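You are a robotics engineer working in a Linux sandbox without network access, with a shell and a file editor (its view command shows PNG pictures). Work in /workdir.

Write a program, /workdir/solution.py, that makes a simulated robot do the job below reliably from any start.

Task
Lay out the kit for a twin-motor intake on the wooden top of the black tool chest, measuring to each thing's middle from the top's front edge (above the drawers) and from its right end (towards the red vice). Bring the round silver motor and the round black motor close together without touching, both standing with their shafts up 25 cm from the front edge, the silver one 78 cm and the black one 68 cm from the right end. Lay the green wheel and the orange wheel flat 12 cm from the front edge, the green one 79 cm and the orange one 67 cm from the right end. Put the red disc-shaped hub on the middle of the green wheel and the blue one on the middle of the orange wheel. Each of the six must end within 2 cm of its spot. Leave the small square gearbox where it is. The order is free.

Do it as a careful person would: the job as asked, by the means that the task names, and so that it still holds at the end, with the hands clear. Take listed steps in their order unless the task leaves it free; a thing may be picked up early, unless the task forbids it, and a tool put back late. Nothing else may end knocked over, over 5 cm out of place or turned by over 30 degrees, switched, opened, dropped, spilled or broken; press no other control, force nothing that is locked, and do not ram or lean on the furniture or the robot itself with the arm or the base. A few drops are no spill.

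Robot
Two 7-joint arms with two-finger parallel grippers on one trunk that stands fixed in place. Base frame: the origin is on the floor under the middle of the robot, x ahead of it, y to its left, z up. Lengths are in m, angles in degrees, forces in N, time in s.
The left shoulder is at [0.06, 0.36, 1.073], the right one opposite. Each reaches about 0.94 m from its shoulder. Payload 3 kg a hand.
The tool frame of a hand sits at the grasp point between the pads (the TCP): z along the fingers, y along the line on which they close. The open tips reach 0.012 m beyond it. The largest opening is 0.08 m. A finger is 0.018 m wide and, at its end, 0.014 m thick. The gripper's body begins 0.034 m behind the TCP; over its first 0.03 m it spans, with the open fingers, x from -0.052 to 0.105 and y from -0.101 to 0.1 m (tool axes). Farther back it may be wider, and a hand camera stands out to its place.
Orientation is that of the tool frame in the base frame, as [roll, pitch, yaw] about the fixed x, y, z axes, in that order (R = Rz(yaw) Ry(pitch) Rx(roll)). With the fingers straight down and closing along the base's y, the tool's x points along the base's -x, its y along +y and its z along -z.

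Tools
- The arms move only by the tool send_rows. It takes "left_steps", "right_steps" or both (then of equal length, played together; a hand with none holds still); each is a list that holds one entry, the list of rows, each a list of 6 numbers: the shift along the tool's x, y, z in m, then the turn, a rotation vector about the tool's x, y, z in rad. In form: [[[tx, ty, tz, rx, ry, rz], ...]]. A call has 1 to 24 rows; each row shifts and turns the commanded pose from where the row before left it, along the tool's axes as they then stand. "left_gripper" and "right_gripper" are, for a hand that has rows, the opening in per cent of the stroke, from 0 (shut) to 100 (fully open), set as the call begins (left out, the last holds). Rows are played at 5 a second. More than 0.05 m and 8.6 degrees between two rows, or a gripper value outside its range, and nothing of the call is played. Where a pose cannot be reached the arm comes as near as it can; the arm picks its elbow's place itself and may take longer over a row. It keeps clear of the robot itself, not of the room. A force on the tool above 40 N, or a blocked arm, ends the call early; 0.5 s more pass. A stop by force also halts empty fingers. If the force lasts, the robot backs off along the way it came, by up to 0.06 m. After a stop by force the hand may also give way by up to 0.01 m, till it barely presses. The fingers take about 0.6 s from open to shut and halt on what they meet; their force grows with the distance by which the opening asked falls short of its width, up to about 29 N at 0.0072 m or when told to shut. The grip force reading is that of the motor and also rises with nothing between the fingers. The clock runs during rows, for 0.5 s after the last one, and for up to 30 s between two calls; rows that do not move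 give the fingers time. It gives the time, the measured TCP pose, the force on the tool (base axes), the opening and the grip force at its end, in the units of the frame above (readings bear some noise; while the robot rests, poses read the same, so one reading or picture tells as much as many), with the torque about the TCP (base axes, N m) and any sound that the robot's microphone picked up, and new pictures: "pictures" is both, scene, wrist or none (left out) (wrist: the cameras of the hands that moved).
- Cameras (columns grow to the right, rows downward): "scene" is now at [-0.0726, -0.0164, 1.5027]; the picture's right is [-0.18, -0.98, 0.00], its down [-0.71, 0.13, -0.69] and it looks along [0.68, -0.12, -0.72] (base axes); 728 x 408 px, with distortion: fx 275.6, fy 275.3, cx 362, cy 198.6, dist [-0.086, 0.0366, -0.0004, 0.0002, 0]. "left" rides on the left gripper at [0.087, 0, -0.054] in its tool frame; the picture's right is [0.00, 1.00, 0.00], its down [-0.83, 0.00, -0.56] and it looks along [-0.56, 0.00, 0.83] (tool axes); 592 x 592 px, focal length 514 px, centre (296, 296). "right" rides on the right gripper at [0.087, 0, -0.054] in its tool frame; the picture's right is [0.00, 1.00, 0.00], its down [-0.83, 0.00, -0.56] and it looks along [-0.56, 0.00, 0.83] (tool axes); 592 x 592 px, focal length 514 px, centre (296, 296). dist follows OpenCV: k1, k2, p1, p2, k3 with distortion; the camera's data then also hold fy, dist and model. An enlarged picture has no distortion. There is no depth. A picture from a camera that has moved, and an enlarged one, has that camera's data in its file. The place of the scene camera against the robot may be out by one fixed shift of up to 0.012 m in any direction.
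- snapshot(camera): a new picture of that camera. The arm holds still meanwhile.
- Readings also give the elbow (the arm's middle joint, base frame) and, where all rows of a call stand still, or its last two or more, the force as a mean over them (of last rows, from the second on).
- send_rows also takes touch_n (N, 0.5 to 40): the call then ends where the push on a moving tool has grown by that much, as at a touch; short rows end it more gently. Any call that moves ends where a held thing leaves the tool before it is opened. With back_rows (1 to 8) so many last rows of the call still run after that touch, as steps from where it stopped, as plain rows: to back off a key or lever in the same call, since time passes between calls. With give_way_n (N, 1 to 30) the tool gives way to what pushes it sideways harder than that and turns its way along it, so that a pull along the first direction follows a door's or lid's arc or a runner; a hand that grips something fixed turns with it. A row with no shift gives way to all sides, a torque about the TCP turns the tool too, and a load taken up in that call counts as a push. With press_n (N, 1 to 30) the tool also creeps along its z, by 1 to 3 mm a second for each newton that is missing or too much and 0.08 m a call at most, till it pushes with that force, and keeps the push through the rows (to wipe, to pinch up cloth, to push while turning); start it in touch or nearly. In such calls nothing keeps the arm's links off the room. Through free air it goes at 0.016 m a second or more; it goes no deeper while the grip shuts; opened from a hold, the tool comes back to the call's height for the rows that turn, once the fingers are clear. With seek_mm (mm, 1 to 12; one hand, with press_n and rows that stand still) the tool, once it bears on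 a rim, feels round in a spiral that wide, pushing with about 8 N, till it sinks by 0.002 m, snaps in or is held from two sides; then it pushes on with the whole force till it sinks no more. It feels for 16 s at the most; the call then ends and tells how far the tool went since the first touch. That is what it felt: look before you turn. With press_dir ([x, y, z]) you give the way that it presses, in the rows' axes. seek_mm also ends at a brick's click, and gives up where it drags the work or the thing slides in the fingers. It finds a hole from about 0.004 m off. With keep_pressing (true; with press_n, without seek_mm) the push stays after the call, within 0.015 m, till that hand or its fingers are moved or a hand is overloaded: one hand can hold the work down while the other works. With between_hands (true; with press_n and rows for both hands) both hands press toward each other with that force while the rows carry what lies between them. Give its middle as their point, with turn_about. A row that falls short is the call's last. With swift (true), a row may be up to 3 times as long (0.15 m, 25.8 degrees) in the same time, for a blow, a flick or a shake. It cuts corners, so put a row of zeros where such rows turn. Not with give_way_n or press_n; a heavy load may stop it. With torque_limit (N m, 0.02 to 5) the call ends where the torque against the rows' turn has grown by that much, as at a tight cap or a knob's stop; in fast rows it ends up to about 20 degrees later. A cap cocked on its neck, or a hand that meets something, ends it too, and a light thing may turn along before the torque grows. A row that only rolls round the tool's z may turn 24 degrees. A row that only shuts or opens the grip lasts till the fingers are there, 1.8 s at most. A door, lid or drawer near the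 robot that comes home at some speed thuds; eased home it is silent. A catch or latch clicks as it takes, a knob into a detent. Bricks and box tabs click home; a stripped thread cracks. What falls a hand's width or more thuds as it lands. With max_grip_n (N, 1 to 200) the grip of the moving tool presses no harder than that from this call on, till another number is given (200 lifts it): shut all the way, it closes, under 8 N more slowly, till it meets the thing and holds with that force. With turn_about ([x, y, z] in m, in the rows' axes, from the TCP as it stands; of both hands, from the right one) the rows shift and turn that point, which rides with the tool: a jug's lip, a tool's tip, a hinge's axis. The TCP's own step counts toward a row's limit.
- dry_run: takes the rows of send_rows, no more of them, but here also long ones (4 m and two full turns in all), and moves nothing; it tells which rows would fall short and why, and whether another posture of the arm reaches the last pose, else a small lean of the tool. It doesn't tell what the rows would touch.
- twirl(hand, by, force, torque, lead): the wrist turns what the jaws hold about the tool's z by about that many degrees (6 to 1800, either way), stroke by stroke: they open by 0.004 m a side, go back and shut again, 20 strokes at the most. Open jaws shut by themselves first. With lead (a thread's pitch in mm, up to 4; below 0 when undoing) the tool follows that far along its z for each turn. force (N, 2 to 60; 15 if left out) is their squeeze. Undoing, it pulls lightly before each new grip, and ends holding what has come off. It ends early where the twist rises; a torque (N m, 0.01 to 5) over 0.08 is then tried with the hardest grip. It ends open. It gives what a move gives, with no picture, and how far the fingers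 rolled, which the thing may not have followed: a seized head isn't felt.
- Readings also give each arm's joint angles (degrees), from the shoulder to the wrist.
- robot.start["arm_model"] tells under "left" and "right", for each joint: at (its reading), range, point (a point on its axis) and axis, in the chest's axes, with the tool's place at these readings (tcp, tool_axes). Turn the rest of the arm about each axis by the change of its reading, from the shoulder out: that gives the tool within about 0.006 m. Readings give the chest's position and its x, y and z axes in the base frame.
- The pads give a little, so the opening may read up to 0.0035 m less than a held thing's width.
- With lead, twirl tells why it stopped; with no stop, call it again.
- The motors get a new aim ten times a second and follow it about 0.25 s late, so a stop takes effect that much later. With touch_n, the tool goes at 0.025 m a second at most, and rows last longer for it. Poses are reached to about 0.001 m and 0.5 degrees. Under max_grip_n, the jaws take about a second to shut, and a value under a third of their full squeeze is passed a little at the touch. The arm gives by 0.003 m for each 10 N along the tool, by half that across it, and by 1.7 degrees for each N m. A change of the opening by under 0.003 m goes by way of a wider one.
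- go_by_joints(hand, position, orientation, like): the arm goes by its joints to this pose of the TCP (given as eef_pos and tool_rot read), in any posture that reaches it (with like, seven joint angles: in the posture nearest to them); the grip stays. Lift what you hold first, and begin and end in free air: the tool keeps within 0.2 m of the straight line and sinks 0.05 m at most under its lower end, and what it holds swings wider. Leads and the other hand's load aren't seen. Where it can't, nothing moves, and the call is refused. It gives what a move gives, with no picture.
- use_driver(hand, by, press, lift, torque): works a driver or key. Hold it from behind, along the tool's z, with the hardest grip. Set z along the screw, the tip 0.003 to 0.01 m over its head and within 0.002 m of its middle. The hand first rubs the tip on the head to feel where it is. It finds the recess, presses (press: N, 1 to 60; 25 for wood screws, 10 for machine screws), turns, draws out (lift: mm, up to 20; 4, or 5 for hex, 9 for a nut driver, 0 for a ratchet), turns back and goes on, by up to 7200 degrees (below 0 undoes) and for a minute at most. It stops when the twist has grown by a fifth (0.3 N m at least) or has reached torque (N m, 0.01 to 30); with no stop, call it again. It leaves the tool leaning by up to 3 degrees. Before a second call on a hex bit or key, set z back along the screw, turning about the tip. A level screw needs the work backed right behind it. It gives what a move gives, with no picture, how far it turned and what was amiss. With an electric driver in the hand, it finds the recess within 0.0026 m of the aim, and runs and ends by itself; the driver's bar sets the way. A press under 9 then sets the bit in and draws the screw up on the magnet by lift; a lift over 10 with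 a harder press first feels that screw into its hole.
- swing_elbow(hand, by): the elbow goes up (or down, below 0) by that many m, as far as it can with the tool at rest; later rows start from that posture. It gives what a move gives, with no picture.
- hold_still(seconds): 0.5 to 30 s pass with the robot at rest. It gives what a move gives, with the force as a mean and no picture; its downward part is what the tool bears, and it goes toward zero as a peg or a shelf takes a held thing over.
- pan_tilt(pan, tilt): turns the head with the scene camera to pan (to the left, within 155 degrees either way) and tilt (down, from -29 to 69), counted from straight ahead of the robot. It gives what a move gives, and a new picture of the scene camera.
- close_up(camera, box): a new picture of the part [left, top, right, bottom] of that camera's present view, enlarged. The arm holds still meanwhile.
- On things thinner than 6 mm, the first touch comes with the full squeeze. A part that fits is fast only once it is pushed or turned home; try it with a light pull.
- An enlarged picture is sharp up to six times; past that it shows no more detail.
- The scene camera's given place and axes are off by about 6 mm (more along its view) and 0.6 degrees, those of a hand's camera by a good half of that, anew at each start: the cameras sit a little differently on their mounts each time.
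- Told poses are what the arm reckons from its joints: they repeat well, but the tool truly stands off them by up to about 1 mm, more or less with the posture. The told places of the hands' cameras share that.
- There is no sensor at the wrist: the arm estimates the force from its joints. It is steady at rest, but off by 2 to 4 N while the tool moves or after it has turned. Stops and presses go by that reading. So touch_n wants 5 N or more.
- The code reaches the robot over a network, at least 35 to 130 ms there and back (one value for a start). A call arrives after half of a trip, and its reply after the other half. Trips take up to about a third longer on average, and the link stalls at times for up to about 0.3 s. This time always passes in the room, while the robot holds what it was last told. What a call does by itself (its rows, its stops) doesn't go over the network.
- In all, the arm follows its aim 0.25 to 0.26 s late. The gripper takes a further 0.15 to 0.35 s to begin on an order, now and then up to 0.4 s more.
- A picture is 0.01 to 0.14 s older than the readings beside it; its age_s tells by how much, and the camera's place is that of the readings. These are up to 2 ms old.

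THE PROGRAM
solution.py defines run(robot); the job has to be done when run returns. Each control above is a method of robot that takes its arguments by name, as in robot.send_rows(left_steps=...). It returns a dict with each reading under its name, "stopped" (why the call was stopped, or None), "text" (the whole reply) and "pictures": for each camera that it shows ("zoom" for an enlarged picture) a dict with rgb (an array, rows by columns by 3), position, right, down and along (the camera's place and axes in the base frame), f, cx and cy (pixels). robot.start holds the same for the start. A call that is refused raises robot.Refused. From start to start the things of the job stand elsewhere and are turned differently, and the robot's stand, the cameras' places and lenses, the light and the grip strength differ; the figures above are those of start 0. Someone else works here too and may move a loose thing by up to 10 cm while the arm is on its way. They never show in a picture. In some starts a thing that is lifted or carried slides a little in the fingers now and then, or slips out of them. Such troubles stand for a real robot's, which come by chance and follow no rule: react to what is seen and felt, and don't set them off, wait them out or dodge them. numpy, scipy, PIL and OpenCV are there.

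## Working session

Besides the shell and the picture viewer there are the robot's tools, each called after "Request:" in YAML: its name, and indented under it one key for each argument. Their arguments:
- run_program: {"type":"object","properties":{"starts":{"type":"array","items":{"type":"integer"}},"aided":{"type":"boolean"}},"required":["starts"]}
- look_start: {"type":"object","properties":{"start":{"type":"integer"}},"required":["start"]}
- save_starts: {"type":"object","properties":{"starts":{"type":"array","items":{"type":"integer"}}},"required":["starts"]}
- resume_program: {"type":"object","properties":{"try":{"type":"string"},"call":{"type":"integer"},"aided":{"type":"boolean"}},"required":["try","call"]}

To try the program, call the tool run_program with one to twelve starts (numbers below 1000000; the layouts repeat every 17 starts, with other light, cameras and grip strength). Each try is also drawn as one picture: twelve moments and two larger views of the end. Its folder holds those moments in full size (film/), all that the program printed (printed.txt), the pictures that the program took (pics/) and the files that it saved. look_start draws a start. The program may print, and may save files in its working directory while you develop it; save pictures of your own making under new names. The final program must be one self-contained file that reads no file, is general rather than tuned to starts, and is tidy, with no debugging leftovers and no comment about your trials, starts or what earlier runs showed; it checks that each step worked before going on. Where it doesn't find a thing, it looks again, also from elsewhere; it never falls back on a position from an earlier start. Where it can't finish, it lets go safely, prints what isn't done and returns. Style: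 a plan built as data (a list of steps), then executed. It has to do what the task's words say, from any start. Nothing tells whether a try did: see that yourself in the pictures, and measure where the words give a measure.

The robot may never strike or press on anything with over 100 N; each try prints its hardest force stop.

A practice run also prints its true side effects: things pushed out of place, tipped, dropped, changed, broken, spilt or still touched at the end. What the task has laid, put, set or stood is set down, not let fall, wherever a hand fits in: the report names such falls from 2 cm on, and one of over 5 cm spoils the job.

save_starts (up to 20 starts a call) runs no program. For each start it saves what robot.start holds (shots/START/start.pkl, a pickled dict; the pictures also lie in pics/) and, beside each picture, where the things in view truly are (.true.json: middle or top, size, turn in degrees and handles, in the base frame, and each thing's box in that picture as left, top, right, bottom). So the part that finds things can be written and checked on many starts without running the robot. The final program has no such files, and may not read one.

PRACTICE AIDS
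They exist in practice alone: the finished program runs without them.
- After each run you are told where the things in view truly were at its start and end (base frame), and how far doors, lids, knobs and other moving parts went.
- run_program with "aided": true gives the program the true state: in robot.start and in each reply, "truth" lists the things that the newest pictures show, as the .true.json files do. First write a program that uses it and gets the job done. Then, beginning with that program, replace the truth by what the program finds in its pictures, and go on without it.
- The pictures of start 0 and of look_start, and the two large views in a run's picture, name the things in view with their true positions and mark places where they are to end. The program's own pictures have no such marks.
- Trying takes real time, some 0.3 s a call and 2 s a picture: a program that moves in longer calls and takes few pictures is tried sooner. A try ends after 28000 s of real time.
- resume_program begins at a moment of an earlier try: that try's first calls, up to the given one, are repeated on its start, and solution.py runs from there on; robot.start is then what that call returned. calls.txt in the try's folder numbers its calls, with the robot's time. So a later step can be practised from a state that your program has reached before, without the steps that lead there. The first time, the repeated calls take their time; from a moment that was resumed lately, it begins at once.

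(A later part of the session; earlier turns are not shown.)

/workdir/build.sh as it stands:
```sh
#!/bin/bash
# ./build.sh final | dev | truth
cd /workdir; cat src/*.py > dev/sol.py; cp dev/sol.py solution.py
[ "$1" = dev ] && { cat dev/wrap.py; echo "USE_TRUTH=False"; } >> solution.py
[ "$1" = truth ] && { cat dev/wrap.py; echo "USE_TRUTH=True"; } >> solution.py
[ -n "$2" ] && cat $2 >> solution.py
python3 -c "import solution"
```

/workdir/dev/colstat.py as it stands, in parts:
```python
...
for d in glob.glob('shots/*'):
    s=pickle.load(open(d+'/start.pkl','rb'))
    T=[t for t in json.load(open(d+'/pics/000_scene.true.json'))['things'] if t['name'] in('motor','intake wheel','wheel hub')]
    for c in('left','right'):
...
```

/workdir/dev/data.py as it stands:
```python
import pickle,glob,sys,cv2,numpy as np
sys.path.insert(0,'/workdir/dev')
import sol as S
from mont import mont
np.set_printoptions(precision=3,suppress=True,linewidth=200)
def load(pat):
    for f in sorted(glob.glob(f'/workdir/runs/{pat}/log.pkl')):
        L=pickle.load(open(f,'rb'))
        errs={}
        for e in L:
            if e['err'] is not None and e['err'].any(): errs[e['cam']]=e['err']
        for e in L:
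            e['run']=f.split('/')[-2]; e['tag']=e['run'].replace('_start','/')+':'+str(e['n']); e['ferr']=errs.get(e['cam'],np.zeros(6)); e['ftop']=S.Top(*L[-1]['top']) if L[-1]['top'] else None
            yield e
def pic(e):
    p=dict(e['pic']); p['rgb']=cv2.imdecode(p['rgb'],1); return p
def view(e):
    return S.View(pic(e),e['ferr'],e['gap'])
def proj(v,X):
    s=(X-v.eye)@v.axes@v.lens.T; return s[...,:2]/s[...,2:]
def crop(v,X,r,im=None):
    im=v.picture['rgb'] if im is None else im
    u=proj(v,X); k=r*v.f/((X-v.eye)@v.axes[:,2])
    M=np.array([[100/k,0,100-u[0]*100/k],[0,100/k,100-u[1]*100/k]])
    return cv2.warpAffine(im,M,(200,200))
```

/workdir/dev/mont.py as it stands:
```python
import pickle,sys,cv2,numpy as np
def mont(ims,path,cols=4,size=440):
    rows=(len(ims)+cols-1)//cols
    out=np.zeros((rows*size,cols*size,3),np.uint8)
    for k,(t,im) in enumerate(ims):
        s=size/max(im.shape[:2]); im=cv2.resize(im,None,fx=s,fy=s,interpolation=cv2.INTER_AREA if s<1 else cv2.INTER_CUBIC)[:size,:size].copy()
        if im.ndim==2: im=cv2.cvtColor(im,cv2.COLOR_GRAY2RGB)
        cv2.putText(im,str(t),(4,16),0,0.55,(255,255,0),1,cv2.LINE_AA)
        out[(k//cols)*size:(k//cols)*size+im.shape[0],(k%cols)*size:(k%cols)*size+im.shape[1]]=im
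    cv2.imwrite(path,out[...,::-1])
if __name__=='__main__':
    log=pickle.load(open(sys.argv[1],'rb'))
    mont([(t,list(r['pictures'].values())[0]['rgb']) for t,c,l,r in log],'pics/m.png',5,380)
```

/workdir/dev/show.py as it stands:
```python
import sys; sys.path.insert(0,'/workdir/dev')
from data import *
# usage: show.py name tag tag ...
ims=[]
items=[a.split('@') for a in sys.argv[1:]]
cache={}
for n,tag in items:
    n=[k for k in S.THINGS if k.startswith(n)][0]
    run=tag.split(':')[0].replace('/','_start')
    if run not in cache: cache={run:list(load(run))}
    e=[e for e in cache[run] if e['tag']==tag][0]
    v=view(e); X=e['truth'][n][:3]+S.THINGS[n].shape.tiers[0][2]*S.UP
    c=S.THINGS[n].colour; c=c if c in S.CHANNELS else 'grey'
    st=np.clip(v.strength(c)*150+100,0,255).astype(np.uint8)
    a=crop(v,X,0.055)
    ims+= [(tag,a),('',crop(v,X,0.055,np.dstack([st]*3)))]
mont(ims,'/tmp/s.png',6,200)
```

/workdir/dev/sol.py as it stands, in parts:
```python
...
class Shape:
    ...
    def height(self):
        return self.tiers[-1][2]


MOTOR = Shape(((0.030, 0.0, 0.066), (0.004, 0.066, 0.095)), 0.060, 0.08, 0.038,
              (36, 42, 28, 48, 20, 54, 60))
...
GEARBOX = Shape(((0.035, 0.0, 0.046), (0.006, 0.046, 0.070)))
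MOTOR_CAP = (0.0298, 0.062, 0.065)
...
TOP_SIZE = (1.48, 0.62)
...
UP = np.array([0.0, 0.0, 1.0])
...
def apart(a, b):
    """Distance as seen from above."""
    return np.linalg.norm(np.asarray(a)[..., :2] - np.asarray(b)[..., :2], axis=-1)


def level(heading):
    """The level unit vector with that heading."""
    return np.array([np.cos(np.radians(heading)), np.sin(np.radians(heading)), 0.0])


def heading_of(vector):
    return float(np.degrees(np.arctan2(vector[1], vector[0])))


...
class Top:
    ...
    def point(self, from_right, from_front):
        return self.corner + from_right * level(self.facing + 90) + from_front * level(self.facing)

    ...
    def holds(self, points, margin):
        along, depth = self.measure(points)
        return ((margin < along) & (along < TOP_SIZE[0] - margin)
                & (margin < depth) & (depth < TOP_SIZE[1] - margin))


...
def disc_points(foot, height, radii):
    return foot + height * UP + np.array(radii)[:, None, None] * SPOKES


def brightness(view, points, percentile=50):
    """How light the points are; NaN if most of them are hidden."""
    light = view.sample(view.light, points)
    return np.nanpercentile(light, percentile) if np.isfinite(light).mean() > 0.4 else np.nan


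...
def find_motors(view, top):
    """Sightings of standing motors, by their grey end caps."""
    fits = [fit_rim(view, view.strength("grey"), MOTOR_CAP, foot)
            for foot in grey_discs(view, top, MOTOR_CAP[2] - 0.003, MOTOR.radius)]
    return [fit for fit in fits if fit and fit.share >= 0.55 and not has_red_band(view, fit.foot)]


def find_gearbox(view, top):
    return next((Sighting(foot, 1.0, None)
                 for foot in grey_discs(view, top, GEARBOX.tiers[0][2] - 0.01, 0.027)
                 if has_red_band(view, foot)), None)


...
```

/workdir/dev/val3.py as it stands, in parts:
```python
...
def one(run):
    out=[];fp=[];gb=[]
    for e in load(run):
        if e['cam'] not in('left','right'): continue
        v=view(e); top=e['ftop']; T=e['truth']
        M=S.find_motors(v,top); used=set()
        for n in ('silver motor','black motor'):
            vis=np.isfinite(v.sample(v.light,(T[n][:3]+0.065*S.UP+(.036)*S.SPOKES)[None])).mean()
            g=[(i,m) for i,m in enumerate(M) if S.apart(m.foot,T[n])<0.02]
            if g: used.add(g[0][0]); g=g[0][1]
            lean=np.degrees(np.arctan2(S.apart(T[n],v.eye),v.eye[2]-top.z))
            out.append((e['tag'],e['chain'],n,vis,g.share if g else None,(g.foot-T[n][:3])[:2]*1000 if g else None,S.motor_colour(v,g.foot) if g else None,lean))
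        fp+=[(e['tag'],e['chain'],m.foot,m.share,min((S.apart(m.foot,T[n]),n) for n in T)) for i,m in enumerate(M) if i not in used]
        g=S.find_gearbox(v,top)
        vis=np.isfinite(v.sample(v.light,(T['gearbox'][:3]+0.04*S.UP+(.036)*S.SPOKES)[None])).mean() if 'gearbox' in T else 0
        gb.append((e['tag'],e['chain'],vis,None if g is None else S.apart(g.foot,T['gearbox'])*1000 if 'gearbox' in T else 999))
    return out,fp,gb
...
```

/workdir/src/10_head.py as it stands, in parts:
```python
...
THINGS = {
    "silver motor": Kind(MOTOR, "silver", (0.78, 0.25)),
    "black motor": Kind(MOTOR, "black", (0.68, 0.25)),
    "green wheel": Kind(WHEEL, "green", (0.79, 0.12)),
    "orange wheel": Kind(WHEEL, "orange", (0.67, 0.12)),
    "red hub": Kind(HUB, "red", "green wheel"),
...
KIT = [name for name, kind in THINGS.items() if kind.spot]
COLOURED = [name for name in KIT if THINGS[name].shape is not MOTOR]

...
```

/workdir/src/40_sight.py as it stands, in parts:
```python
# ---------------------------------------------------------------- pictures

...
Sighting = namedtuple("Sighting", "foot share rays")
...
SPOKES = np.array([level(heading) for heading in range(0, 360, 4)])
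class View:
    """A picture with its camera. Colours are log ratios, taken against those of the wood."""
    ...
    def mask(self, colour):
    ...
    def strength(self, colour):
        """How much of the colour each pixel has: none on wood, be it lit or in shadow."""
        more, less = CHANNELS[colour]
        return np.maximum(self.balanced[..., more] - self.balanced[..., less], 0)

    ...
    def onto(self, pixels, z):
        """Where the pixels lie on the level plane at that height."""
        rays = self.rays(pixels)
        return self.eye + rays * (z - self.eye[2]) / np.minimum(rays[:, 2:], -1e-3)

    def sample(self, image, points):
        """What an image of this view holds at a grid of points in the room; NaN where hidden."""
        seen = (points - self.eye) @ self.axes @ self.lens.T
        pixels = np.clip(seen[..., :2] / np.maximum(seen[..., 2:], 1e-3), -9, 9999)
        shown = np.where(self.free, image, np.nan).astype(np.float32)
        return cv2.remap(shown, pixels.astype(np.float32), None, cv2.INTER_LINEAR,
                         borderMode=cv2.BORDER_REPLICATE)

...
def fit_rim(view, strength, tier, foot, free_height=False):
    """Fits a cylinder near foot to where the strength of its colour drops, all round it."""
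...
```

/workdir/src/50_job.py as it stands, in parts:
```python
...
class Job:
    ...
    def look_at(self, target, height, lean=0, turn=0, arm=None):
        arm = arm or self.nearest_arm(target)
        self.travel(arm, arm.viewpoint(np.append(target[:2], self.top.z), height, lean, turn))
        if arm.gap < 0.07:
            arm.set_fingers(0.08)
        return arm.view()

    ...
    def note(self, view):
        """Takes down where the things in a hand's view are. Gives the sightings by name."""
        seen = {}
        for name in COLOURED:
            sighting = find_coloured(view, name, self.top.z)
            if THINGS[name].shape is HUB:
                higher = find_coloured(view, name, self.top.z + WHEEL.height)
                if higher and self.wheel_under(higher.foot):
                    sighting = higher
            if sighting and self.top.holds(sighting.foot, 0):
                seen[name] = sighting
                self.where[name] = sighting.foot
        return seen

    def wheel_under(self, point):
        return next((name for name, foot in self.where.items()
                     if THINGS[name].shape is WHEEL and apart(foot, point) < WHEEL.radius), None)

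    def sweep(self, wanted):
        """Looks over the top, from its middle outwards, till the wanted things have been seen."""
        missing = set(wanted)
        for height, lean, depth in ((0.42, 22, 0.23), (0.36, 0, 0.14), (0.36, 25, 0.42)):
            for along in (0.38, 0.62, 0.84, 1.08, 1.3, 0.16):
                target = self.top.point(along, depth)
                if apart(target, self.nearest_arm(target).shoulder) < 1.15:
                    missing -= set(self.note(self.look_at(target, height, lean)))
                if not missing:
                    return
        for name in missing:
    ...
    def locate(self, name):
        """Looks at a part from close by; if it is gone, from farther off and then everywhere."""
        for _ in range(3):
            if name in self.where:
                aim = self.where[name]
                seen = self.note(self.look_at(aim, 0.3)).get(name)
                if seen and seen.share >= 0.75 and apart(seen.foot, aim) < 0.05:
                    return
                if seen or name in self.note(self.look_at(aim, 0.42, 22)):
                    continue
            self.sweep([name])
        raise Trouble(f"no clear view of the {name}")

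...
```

View /tmp/s.png

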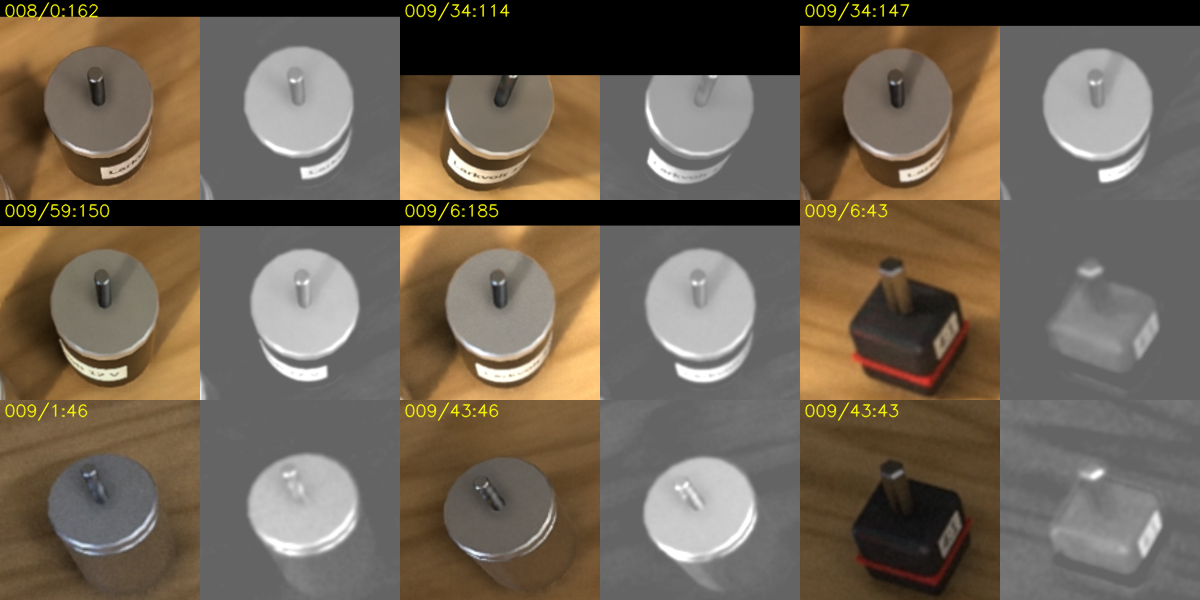

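View /tmp/t.png

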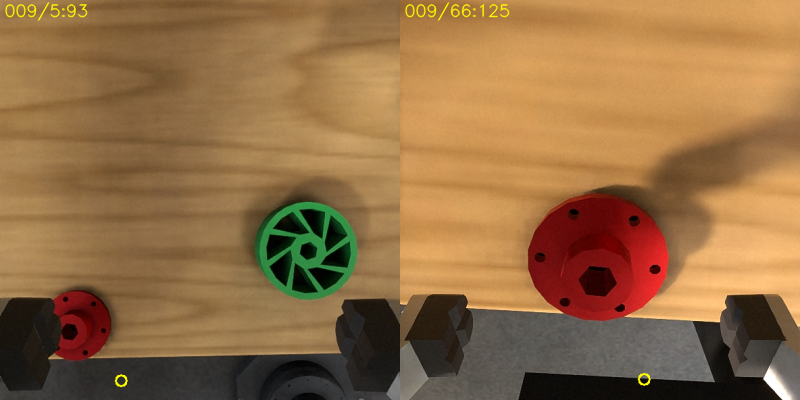

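```bash
cd /workdir && cat > dev/val4.py <<'EOF'
import sys,json; sys.path.insert(0,'/workdir/dev')
from data import *
def feats(v,foot):
    facing=S.heading_of(v.eye-foot)
    side=np.array([[foot+.03*S.level(facing+t)+z*S.UP for t in range(-50,51,5)] for z in np.arange(0.005,0.052,0.002)])
    if np.isfinite(v.sample(v.light,side)).mean()<.9: return None
    cap=S.brightness(v,S.disc_points(foot,.065,(.015,.022)),30)
    wood=S.brightness(v,np.array([[foot+r*S.level(facing+t) for t in range(-80,81,5)] for r in (.04,.05,.06,.07)]),30)
    s=S.brightness(v,side,20)
    return np.degrees(np.arctan2(S.apart(foot,v.eye)-.03,v.eye[2]-foot[2]-.03)),cap-s,wood-s
R=[]
for p in sys.argv[1:]:
  for e in load(p):
    if e['cam'] not in('left','right'): continue
    v=view(e)
    for k,n in enumerate(('silver motor','black motor')):
        f=feats(v,e['truth'][n][:3])
        if f and np.isfinite(f).all(): R.append((k,)+f+(e['tag'],))
for d in glob.glob('shots/*'):
    st=pickle.load(open(d+'/start.pkl','rb')); T=json.load(open(d+'/pics/000_scene.true.json'))['things']
    M=[t for t in T if t['name']=='motor']
    if len(M)<2: continue
    for c in ('left','right'):
        v=S.View(st['pictures'][c],finger_gap=.08)
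        for k,m in enumerate(M):
            f=feats(v,np.array(m['centre'][:2]+[.995]))
            if f and np.isfinite(f).all(): R.append((k,)+f+(d+c,))
pickle.dump(R,open('/tmp/val4.pkl','wb'))
im=np.full((500,1200,3),255,np.uint8)
for j in (0,1):
    for y in np.arange(-1,3.1,.5): cv2.line(im,(j*600,int(380-y*120)),(j*600+590,int(380-y*120)),(200,200,200)); cv2.putText(im,str(y),(j*600,int(380-y*120)),0,.4,(0,0,0))
    for x in range(0,80,10): cv2.line(im,(j*600+40+x*7,0),(j*600+40+x*7,500),(200,200,200)); cv2.putText(im,str(x),(j*600+40+x*7,495),0,.4,(0,0,0))
    for r in R: cv2.circle(im,(int(j*600+40+r[1]*7),int(380-r[2+j]*120)),2,(0,0,0) if r[0] else (0,0,255),-1)
cv2.imwrite('/tmp/s.png',im)
EOF
python3 dev/val4.py '008*' '009*'
```

```text
(no output)
```

View /tmp/s.png

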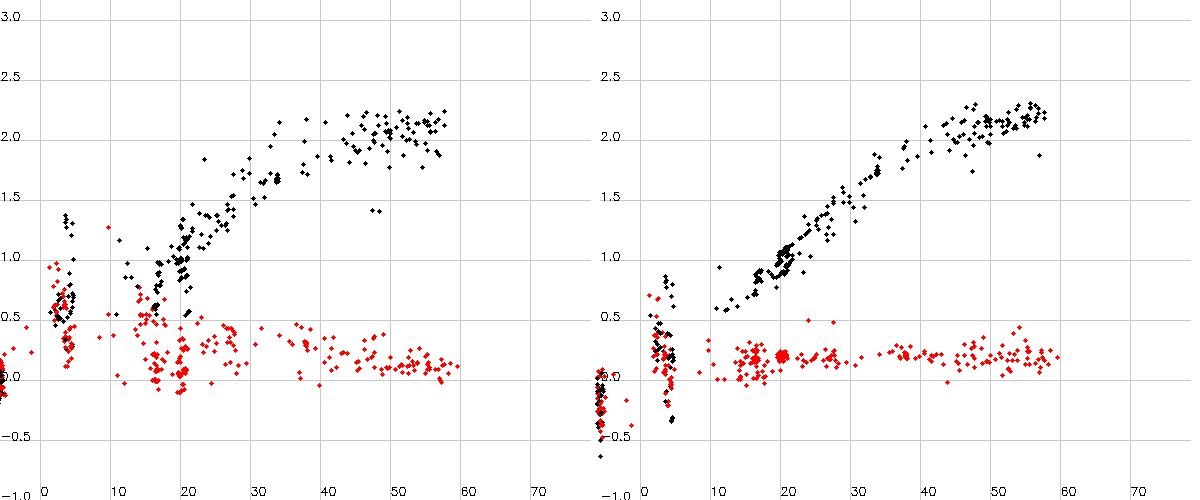

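```bash
cd /workdir && cat > src/45_motors.py <<'EOF'
def grey_discs(view, top):
    """The middles of the grey patches over the top that are about as large as a motor's cap."""
    cell = 0.002
    along, depth = np.meshgrid(*(np.arange(0, size, cell) for size in TOP_SIZE))
    points = top.point(along[..., None], depth[..., None]) + MOTOR_CAP[1] * UP
    grey = (np.nan_to_num(2 * view.sample(view.mask("grey"), points) - 1)
            * top.holds(view.behind(points, top.z), 0))
    ticks = cell * np.arange(-20, 21)
    outside = np.hypot(*np.meshgrid(ticks, ticks)) - MOTOR.radius
    disc, ring = outside < -0.002, np.abs(outside - 0.006) < 0.004
    score = cv2.filter2D(grey, -1, 0.7 * disc / disc.sum() - 0.3 * ring / ring.sum())
    found = []
    while len(found) < 5 and score.max() > 0.45:
        found.append(points[np.unravel_index(score.argmax(), score.shape)])
        score[apart(points, found[-1]) < 0.045] = 0
    return found


def rings(middle, radii):
    return middle + np.array(radii)[:, None, None] * SPOKES


def brightness(view, points, percentile, needed=0.4):
    """How light the points are; NaN unless the needed share of them shows."""
    light = view.sample(view.light, points)
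    return np.nanpercentile(light, percentile) if np.isfinite(light).mean() > needed else np.nan


def is_gearbox(view, foot):
    """Whether the thing at foot is dark on top and has a red band."""
    band = view.sample(view.red > 0.35, rings(foot + 0.02 * UP, np.arange(0.018, 0.04, 0.001)))
    darker = (brightness(view, rings(foot, (0.055, 0.065)), 40)
              - brightness(view, rings(foot + GEARBOX.tiers[0][2] * UP, (0.012, 0.017)), 50))
    return (band > 0.5).any(axis=0).mean() > 0.15 and darker > 0.4


def motor_colour(view, foot):
    """The colour of a motor, by how its side mirrors the wood; None if the view doesn't tell."""
    if apart(foot, view.eye) - MOTOR.radius < 0.31 * (view.eye[2] - foot[2]):
        return None
    facing = SPOKES @ level(heading_of(view.eye - foot))
    side = rings(foot + np.arange(0.005, 0.052, 0.002)[:, None, None] * UP, [MOTOR.radius])
    wood = rings(foot, (0.04, 0.05, 0.06, 0.07))
    darker = (brightness(view, wood[:, facing > 0.17], 30)
              - brightness(view, side[:, facing > 0.64], 20, needed=0.9))
    return "black" if darker > 0.8 else "silver" if darker < 0.5 else None


def find_metal(view, top):
    """Sightings of the standing motors, by their grey end caps, and of the gearbox (or None)."""
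    motors, gearbox = [], None
    for middle in grey_discs(view, top):
        foot = view.behind(middle, top.z + 0.036) - 0.036 * UP
        if is_gearbox(view, foot):
            gearbox = gearbox or Sighting(foot, 1.0, None)
        else:
            motors.append(fit_rim(view, view.strength("grey"), MOTOR_CAP, middle - MOTOR_CAP[1] * UP))
    return [motor for motor in motors if motor and motor.share >= 0.55], gearbox


EOF
python3 - <<'EOF'
s=open('src/40_sight.py').read()
s=s.replace('''    def sample(self''','''    def behind(self, points, z):
        """What the points hide of the level plane at that height."""
        rays = points - self.eye
        return self.eye + rays * (z - self.eye[2]) / np.minimum(rays[..., 2:], -1e-3)

    def sample(self''')
s=s.replace('''        rays = self.rays(pixels)
        return self.eye + rays * (z - self.eye[2]) / np.minimum(rays[:, 2:], -1e-3)
''','''        return self.behind(self.eye + self.rays(pixels), z)
''')
open('src/40_sight.py','w').write(s)
s=open('dev/val3.py').read()
s=s.replace("M=S.find_motors(v,top)","M,GB=S.find_metal(v,top)").replace("g=S.find_gearbox(v,top)","g=GB")
open('dev/val3.py','w').write(s)
EOF
./build.sh dev;  time python3 dev/val3.py '008*' '009*' | sed 's/np.float64//g'
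```

```text
silver motor 155 share pct [0.744 0.756 0.774 0.856 0.967] err [1.839 2.74  3.45  4.138] {'silver': 47, 'black': 0, None: 132}
    009/1:46 look_at<sweep<survey vis 1.0 0.74 [ 0.046 -0.796] silver lean 30
    009/43:46 look_at<sweep<survey vis 1.0 0.74 [-2.742  1.716] silver lean 26
black motor 137 share pct [0.789 0.833 0.889 0.922 1.   ] err [1.153 2.228 2.796 2.899] {'silver': 0, 'black': 109, None: 102}
false 0
gearbox 37 78 [ 5.712 10.85  12.715]
0
real	2m12.955s
user	3m46.465s
sys	0m11.266s
```

```bash
cd /workdir && grep -l slipped runs/00[89]*/printed.txt; for f in $(grep -l "slipped\|didn't get" runs/00[89]*/printed.txt); do d=$(dirname $f); echo == $d; grep "slipp\|get there" $f; grep -n -B4 -A8 "carry.* g0.00" $d/trace.txt | cut -c1-230 | sed 's/ q\[[^]]*\]//' | head -24; done
```

```text
runs/009_start6/printed.txt
== runs/009_start43
silver motor: the left hand didn't get there (stopped in row 8 (left hand): the held thing left the tool; the commanded pose is now the measured one); looking again
60-54 feel_towards<grip<carry<lay l t89.2 [0.8452, 0.2503, 1.048] [179.9, -36.0, -7.7] F[1.6, 0.4, 0.5] g0.0799 0.0  
61-55 set_fingers<grip<carry<lay l t91.1 [0.8452, 0.2503, 1.0481] [179.9, -36.0, -7.7] F[2.2, 0.1, 2.9] g0.0598 38.3  
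62-56 move<carry<lay l t92.6 [0.8454, 0.2497, 1.0652] [179.9, -36.0, -7.7] F[1.9, -0.4, -4.3] g0.0598 38.0  
63-      TRUE silver motor [0.846, 0.25, 0.995, 0.0] -> [0.846, 0.25, 1.012, 0.0]
64:57 move<carry<lay l t94.7 [0.8434, 0.1531, 1.0679] [-179.7, -35.9, -15.2] F[1.5, 1.3, 2.0] g0.0076 37.9 stopped in row 8 (left hand): the held thing left the tool; the comman 
65-      TRUE silver motor [0.846, 0.25, 1.012, 0.0] -> [0.839, 0.154, 0.995, 0.0]
66:58 feel_towards<let_go<carry<lay l t95.9 [0.8425, 0.1525, 1.068] [-179.7, -35.9, -15.2] F[-0.4, 0.2, 0.2] g0.0076 38.6 stopped in row 3 (left hand): the force on the tool changed by as much 
67-59 set_fingers<let_go<carry<lay l t97.5 [0.8427, 0.1526, 1.0682] [-179.7, -35.9, -15.2] F[-0.6, -0.2, -0.1] g0.0796 0.0  
68-60 move<let_go<carry<lay l t99.7 [0.8427, 0.1528, 1.0978] [-179.7, -35.9, -15.2] F[0.2, 0.4, -0.8] g0.0796 0.0  
69-61 move<rise<let_go<carry<lay l t101.0 [0.8427, 0.153, 1.1353] [-179.7, -35.9, -15.2] F[-1.0, 0.3, 0.2] g0.0796 0.0  
70-62 move<swing<travel<look_at<locate<lay l t102.6 [0.8027, 0.1632, 1.2013] [179.8, -34.3, -14.9] F[0.1, -0.2, -0.5] g0.0796 0.0  
71-63 view<look_at<locate<lay snapshot
72-      saw green wheel [-2.7, 1.6, 0.2] 0.90
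73-64 move<swing<travel<approach<carry<lay l t104.5 [0.8386, 0.1539, 1.1354] [-179.7, -36.0, -14.6] F[-2.1, -0.6, -0.6] g0.0796 0.0  
74-      TRUE silver motor [0.838, 0.153, 0.995, 0.0] -> [0.773, 0.116, 0.995, 0.0]
== runs/009_start6
silver motor: the silver motor slipped from the fingers; looking again
72-62 feel_towards<grip<carry<lay l t91.3 [0.7537, 0.2716, 1.0477] [-180.0, -36.1, -7.1] F[0.5, -0.4, -0.2] g0.08 0.0  
73-63 set_fingers<grip<carry<lay l t92.9 [0.7536, 0.2717, 1.0478] [179.7, -35.7, -7.0] F[0.8, -0.1, -0.6] g0.0593 25.6  
74-64 move<carry<lay l t94.5 [0.7548, 0.2717, 1.0669] [179.9, -36.1, -7.1] F[0.6, -1.2, -5.6] g0.0593 25.9  
75-      TRUE silver motor [0.754, 0.272, 0.995, 0.0] -> [0.755, 0.272, 1.014, 0.0]
76:65 move<carry<lay l t98.4 [0.7897, 0.111, 1.0685] [-179.7, -36.1, -19.0] F[1.3, 1.5, 3.5] g0.0074 25.7  
77-      TRUE silver motor [0.755, 0.272, 1.014, 0.0] -> [0.78, 0.115, 0.995, 0.0]
78:66 feel_towards<let_go<carry<lay l t99.5 [0.7897, 0.1109, 1.0685] [-179.7, -36.2, -19.0] F[0.4, 0.4, 0.3] g0.0074 26.3 stopped in row 3 (left hand): the force on the tool changed by as much 
79-67 set_fingers<let_go<carry<lay l t100.8 [0.7898, 0.1115, 1.0683] [-179.8, -36.2, -19.1] F[-1.2, -0.3, -1.1] g0.0796 0.1  
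80-      TRUE silver motor [0.78, 0.115, 0.995, 0.0] -> [0.779, 0.113, 0.995, 0.0]
81-68 move<let_go<carry<lay l t103.0 [0.7901, 0.1116, 1.0978] [-179.8, -36.2, -19.1] F[-1.0, -0.5, -1.0] g0.0796 0.0  
82-69 move<rise<let_go<carry<lay l t104.4 [0.7898, 0.1114, 1.1363] [-179.8, -36.2, -19.0] F[-0.8, -0.7, -0.5] g0.0796 0.1  
83-70 move<swing<travel<look_at<locate<lay l t105.9 [0.7512, 0.1243, 1.202] [180.0, -34.1, -18.5] F[-1.3, -1.3, -0.9] g0.0796 0.1  
84-71 view<look_at<locate<lay snapshot
85-      saw 
86-72 move<swing<travel<approach<carry<lay l t107.7 [0.7791, 0.113, 1.1358] [-179.8, -35.9, -19.1] F[-1.3, -0.4, -0.4] g0.0796 0.0  
```

```bash
cd /workdir && cat > dev/moves.py <<'EOF'
import sys,glob,re,numpy as np
for p in sys.argv[1:]:
  for f in sorted(glob.glob(f'/workdir/runs/{p}/trace.txt')):
    last='';prev={};pos=None
    for l in open(f):
        if not l.startswith(' '):
            last=l; m=re.search(r' ([lr]) t([\d.]+) (\[[^]]*\])',l)
            if m: before=prev.get(m[1]); pos=np.array(eval(m[3])); prev[m[1]]=pos; t=m[2]
        elif 'TRUE' in l:
            ch=last.split()[1]
            if 'approach' not in ch and any(k in ch for k in ('carry','grip','let_go')): continue
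            a,b=[np.array(eval(x)) for x in re.findall(r'\[[^]]*\]',l)]
            print(f.split('/')[-2],last.split()[0],'t',t,ch[5:45],l.split()[1:3],'moved %.0f'%(1000*np.linalg.norm((a-b)[:3])),'hand before',np.round(before-a[:3],2),'after',np.round(pos-a[:3],2))
EOF
python3 dev/moves.py '008*' '009*'
```

```text
009_start29 87 t 151.2 approach<carry<lay ['green', 'wheel'] moved 91 hand before [ 0.   -0.    0.14] after [ 0.   -0.    0.06]
009_start3 68 t 117.4 swing<travel<approach<carry<lay ['black', 'motor'] moved 68 hand before [-0.04 -0.01  0.21] after [0.   0.   0.14]
009_start3 69 t 118.9 approach<carry<lay ['black', 'motor'] moved 14 hand before [-0.04  0.05  0.14] after [-0.04  0.05  0.13]
009_start31 90 t 165.8 approach<carry<lay ['green', 'wheel'] moved 68 hand before [0.   0.   0.14] after [-0.    0.    0.06]
009_start43 64 t 104.5 swing<travel<approach<carry<lay ['silver', 'motor'] moved 75 hand before [-0.04  0.01  0.21] after [0.   0.   0.14]
009_start5 89 t 154.6 approach<carry<lay ['green', 'wheel'] moved 92 hand before [0.   0.   0.14] after [0.   0.   0.06]
009_start6 51 t 77.4 swing<travel<approach<carry<lay ['silver', 'motor'] moved 81 hand before [-0.04  0.    0.21] after [ 0.   -0.    0.14]
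```

```bash
cd /workdir && python3 - <<'EOF'
s=open('src/50_job.py').read()
s=s.replace('''                seen[name] = sighting
                self.where[name] = sighting.foot
        return seen
''','''                seen[name] = sighting
        motors, gearbox = find_metal(view, self.top)
        if gearbox:
            seen["gearbox"] = gearbox
        for sighting in sorted(motors, key=lambda motor: motor.share):
            if name := self.which_motor(view, sighting):
                seen[name] = sighting
        self.where.update({name: sighting.foot for name, sighting in seen.items()})
        return seen

    def which_motor(self, view, sighting):
        """The motor that is known to stand there, else the one of that colour, else None."""
        for name in MOTORS:
            if name in self.where and apart(self.where[name], sighting.foot) < 0.025:
                return name
        colour = motor_colour(view, sighting.foot) if sighting.share >= 0.65 else None
        return next((name for name in MOTORS if THINGS[name].colour == colour), None)
''')
s=s.replace("self.look_at(aim, 0.42, 22)","self.look_at(aim, 0.4, 30)")
s=s.replace("seen.share >= 0.75 and","seen.share >= 0.7 and")
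open('src/50_job.py','w').write(s)
s=open('src/10_head.py').read()
s=s.replace('''COLOURED = [name for name in KIT if THINGS[name].shape is not MOTOR]''','''MOTORS = [name for name in KIT if THINGS[name].shape is MOTOR]
COLOURED = [name for name in KIT if name not in MOTORS]''')
open('src/10_head.py','w').write(s)
EOF
./build.sh dev
```

```text
(no output)
```

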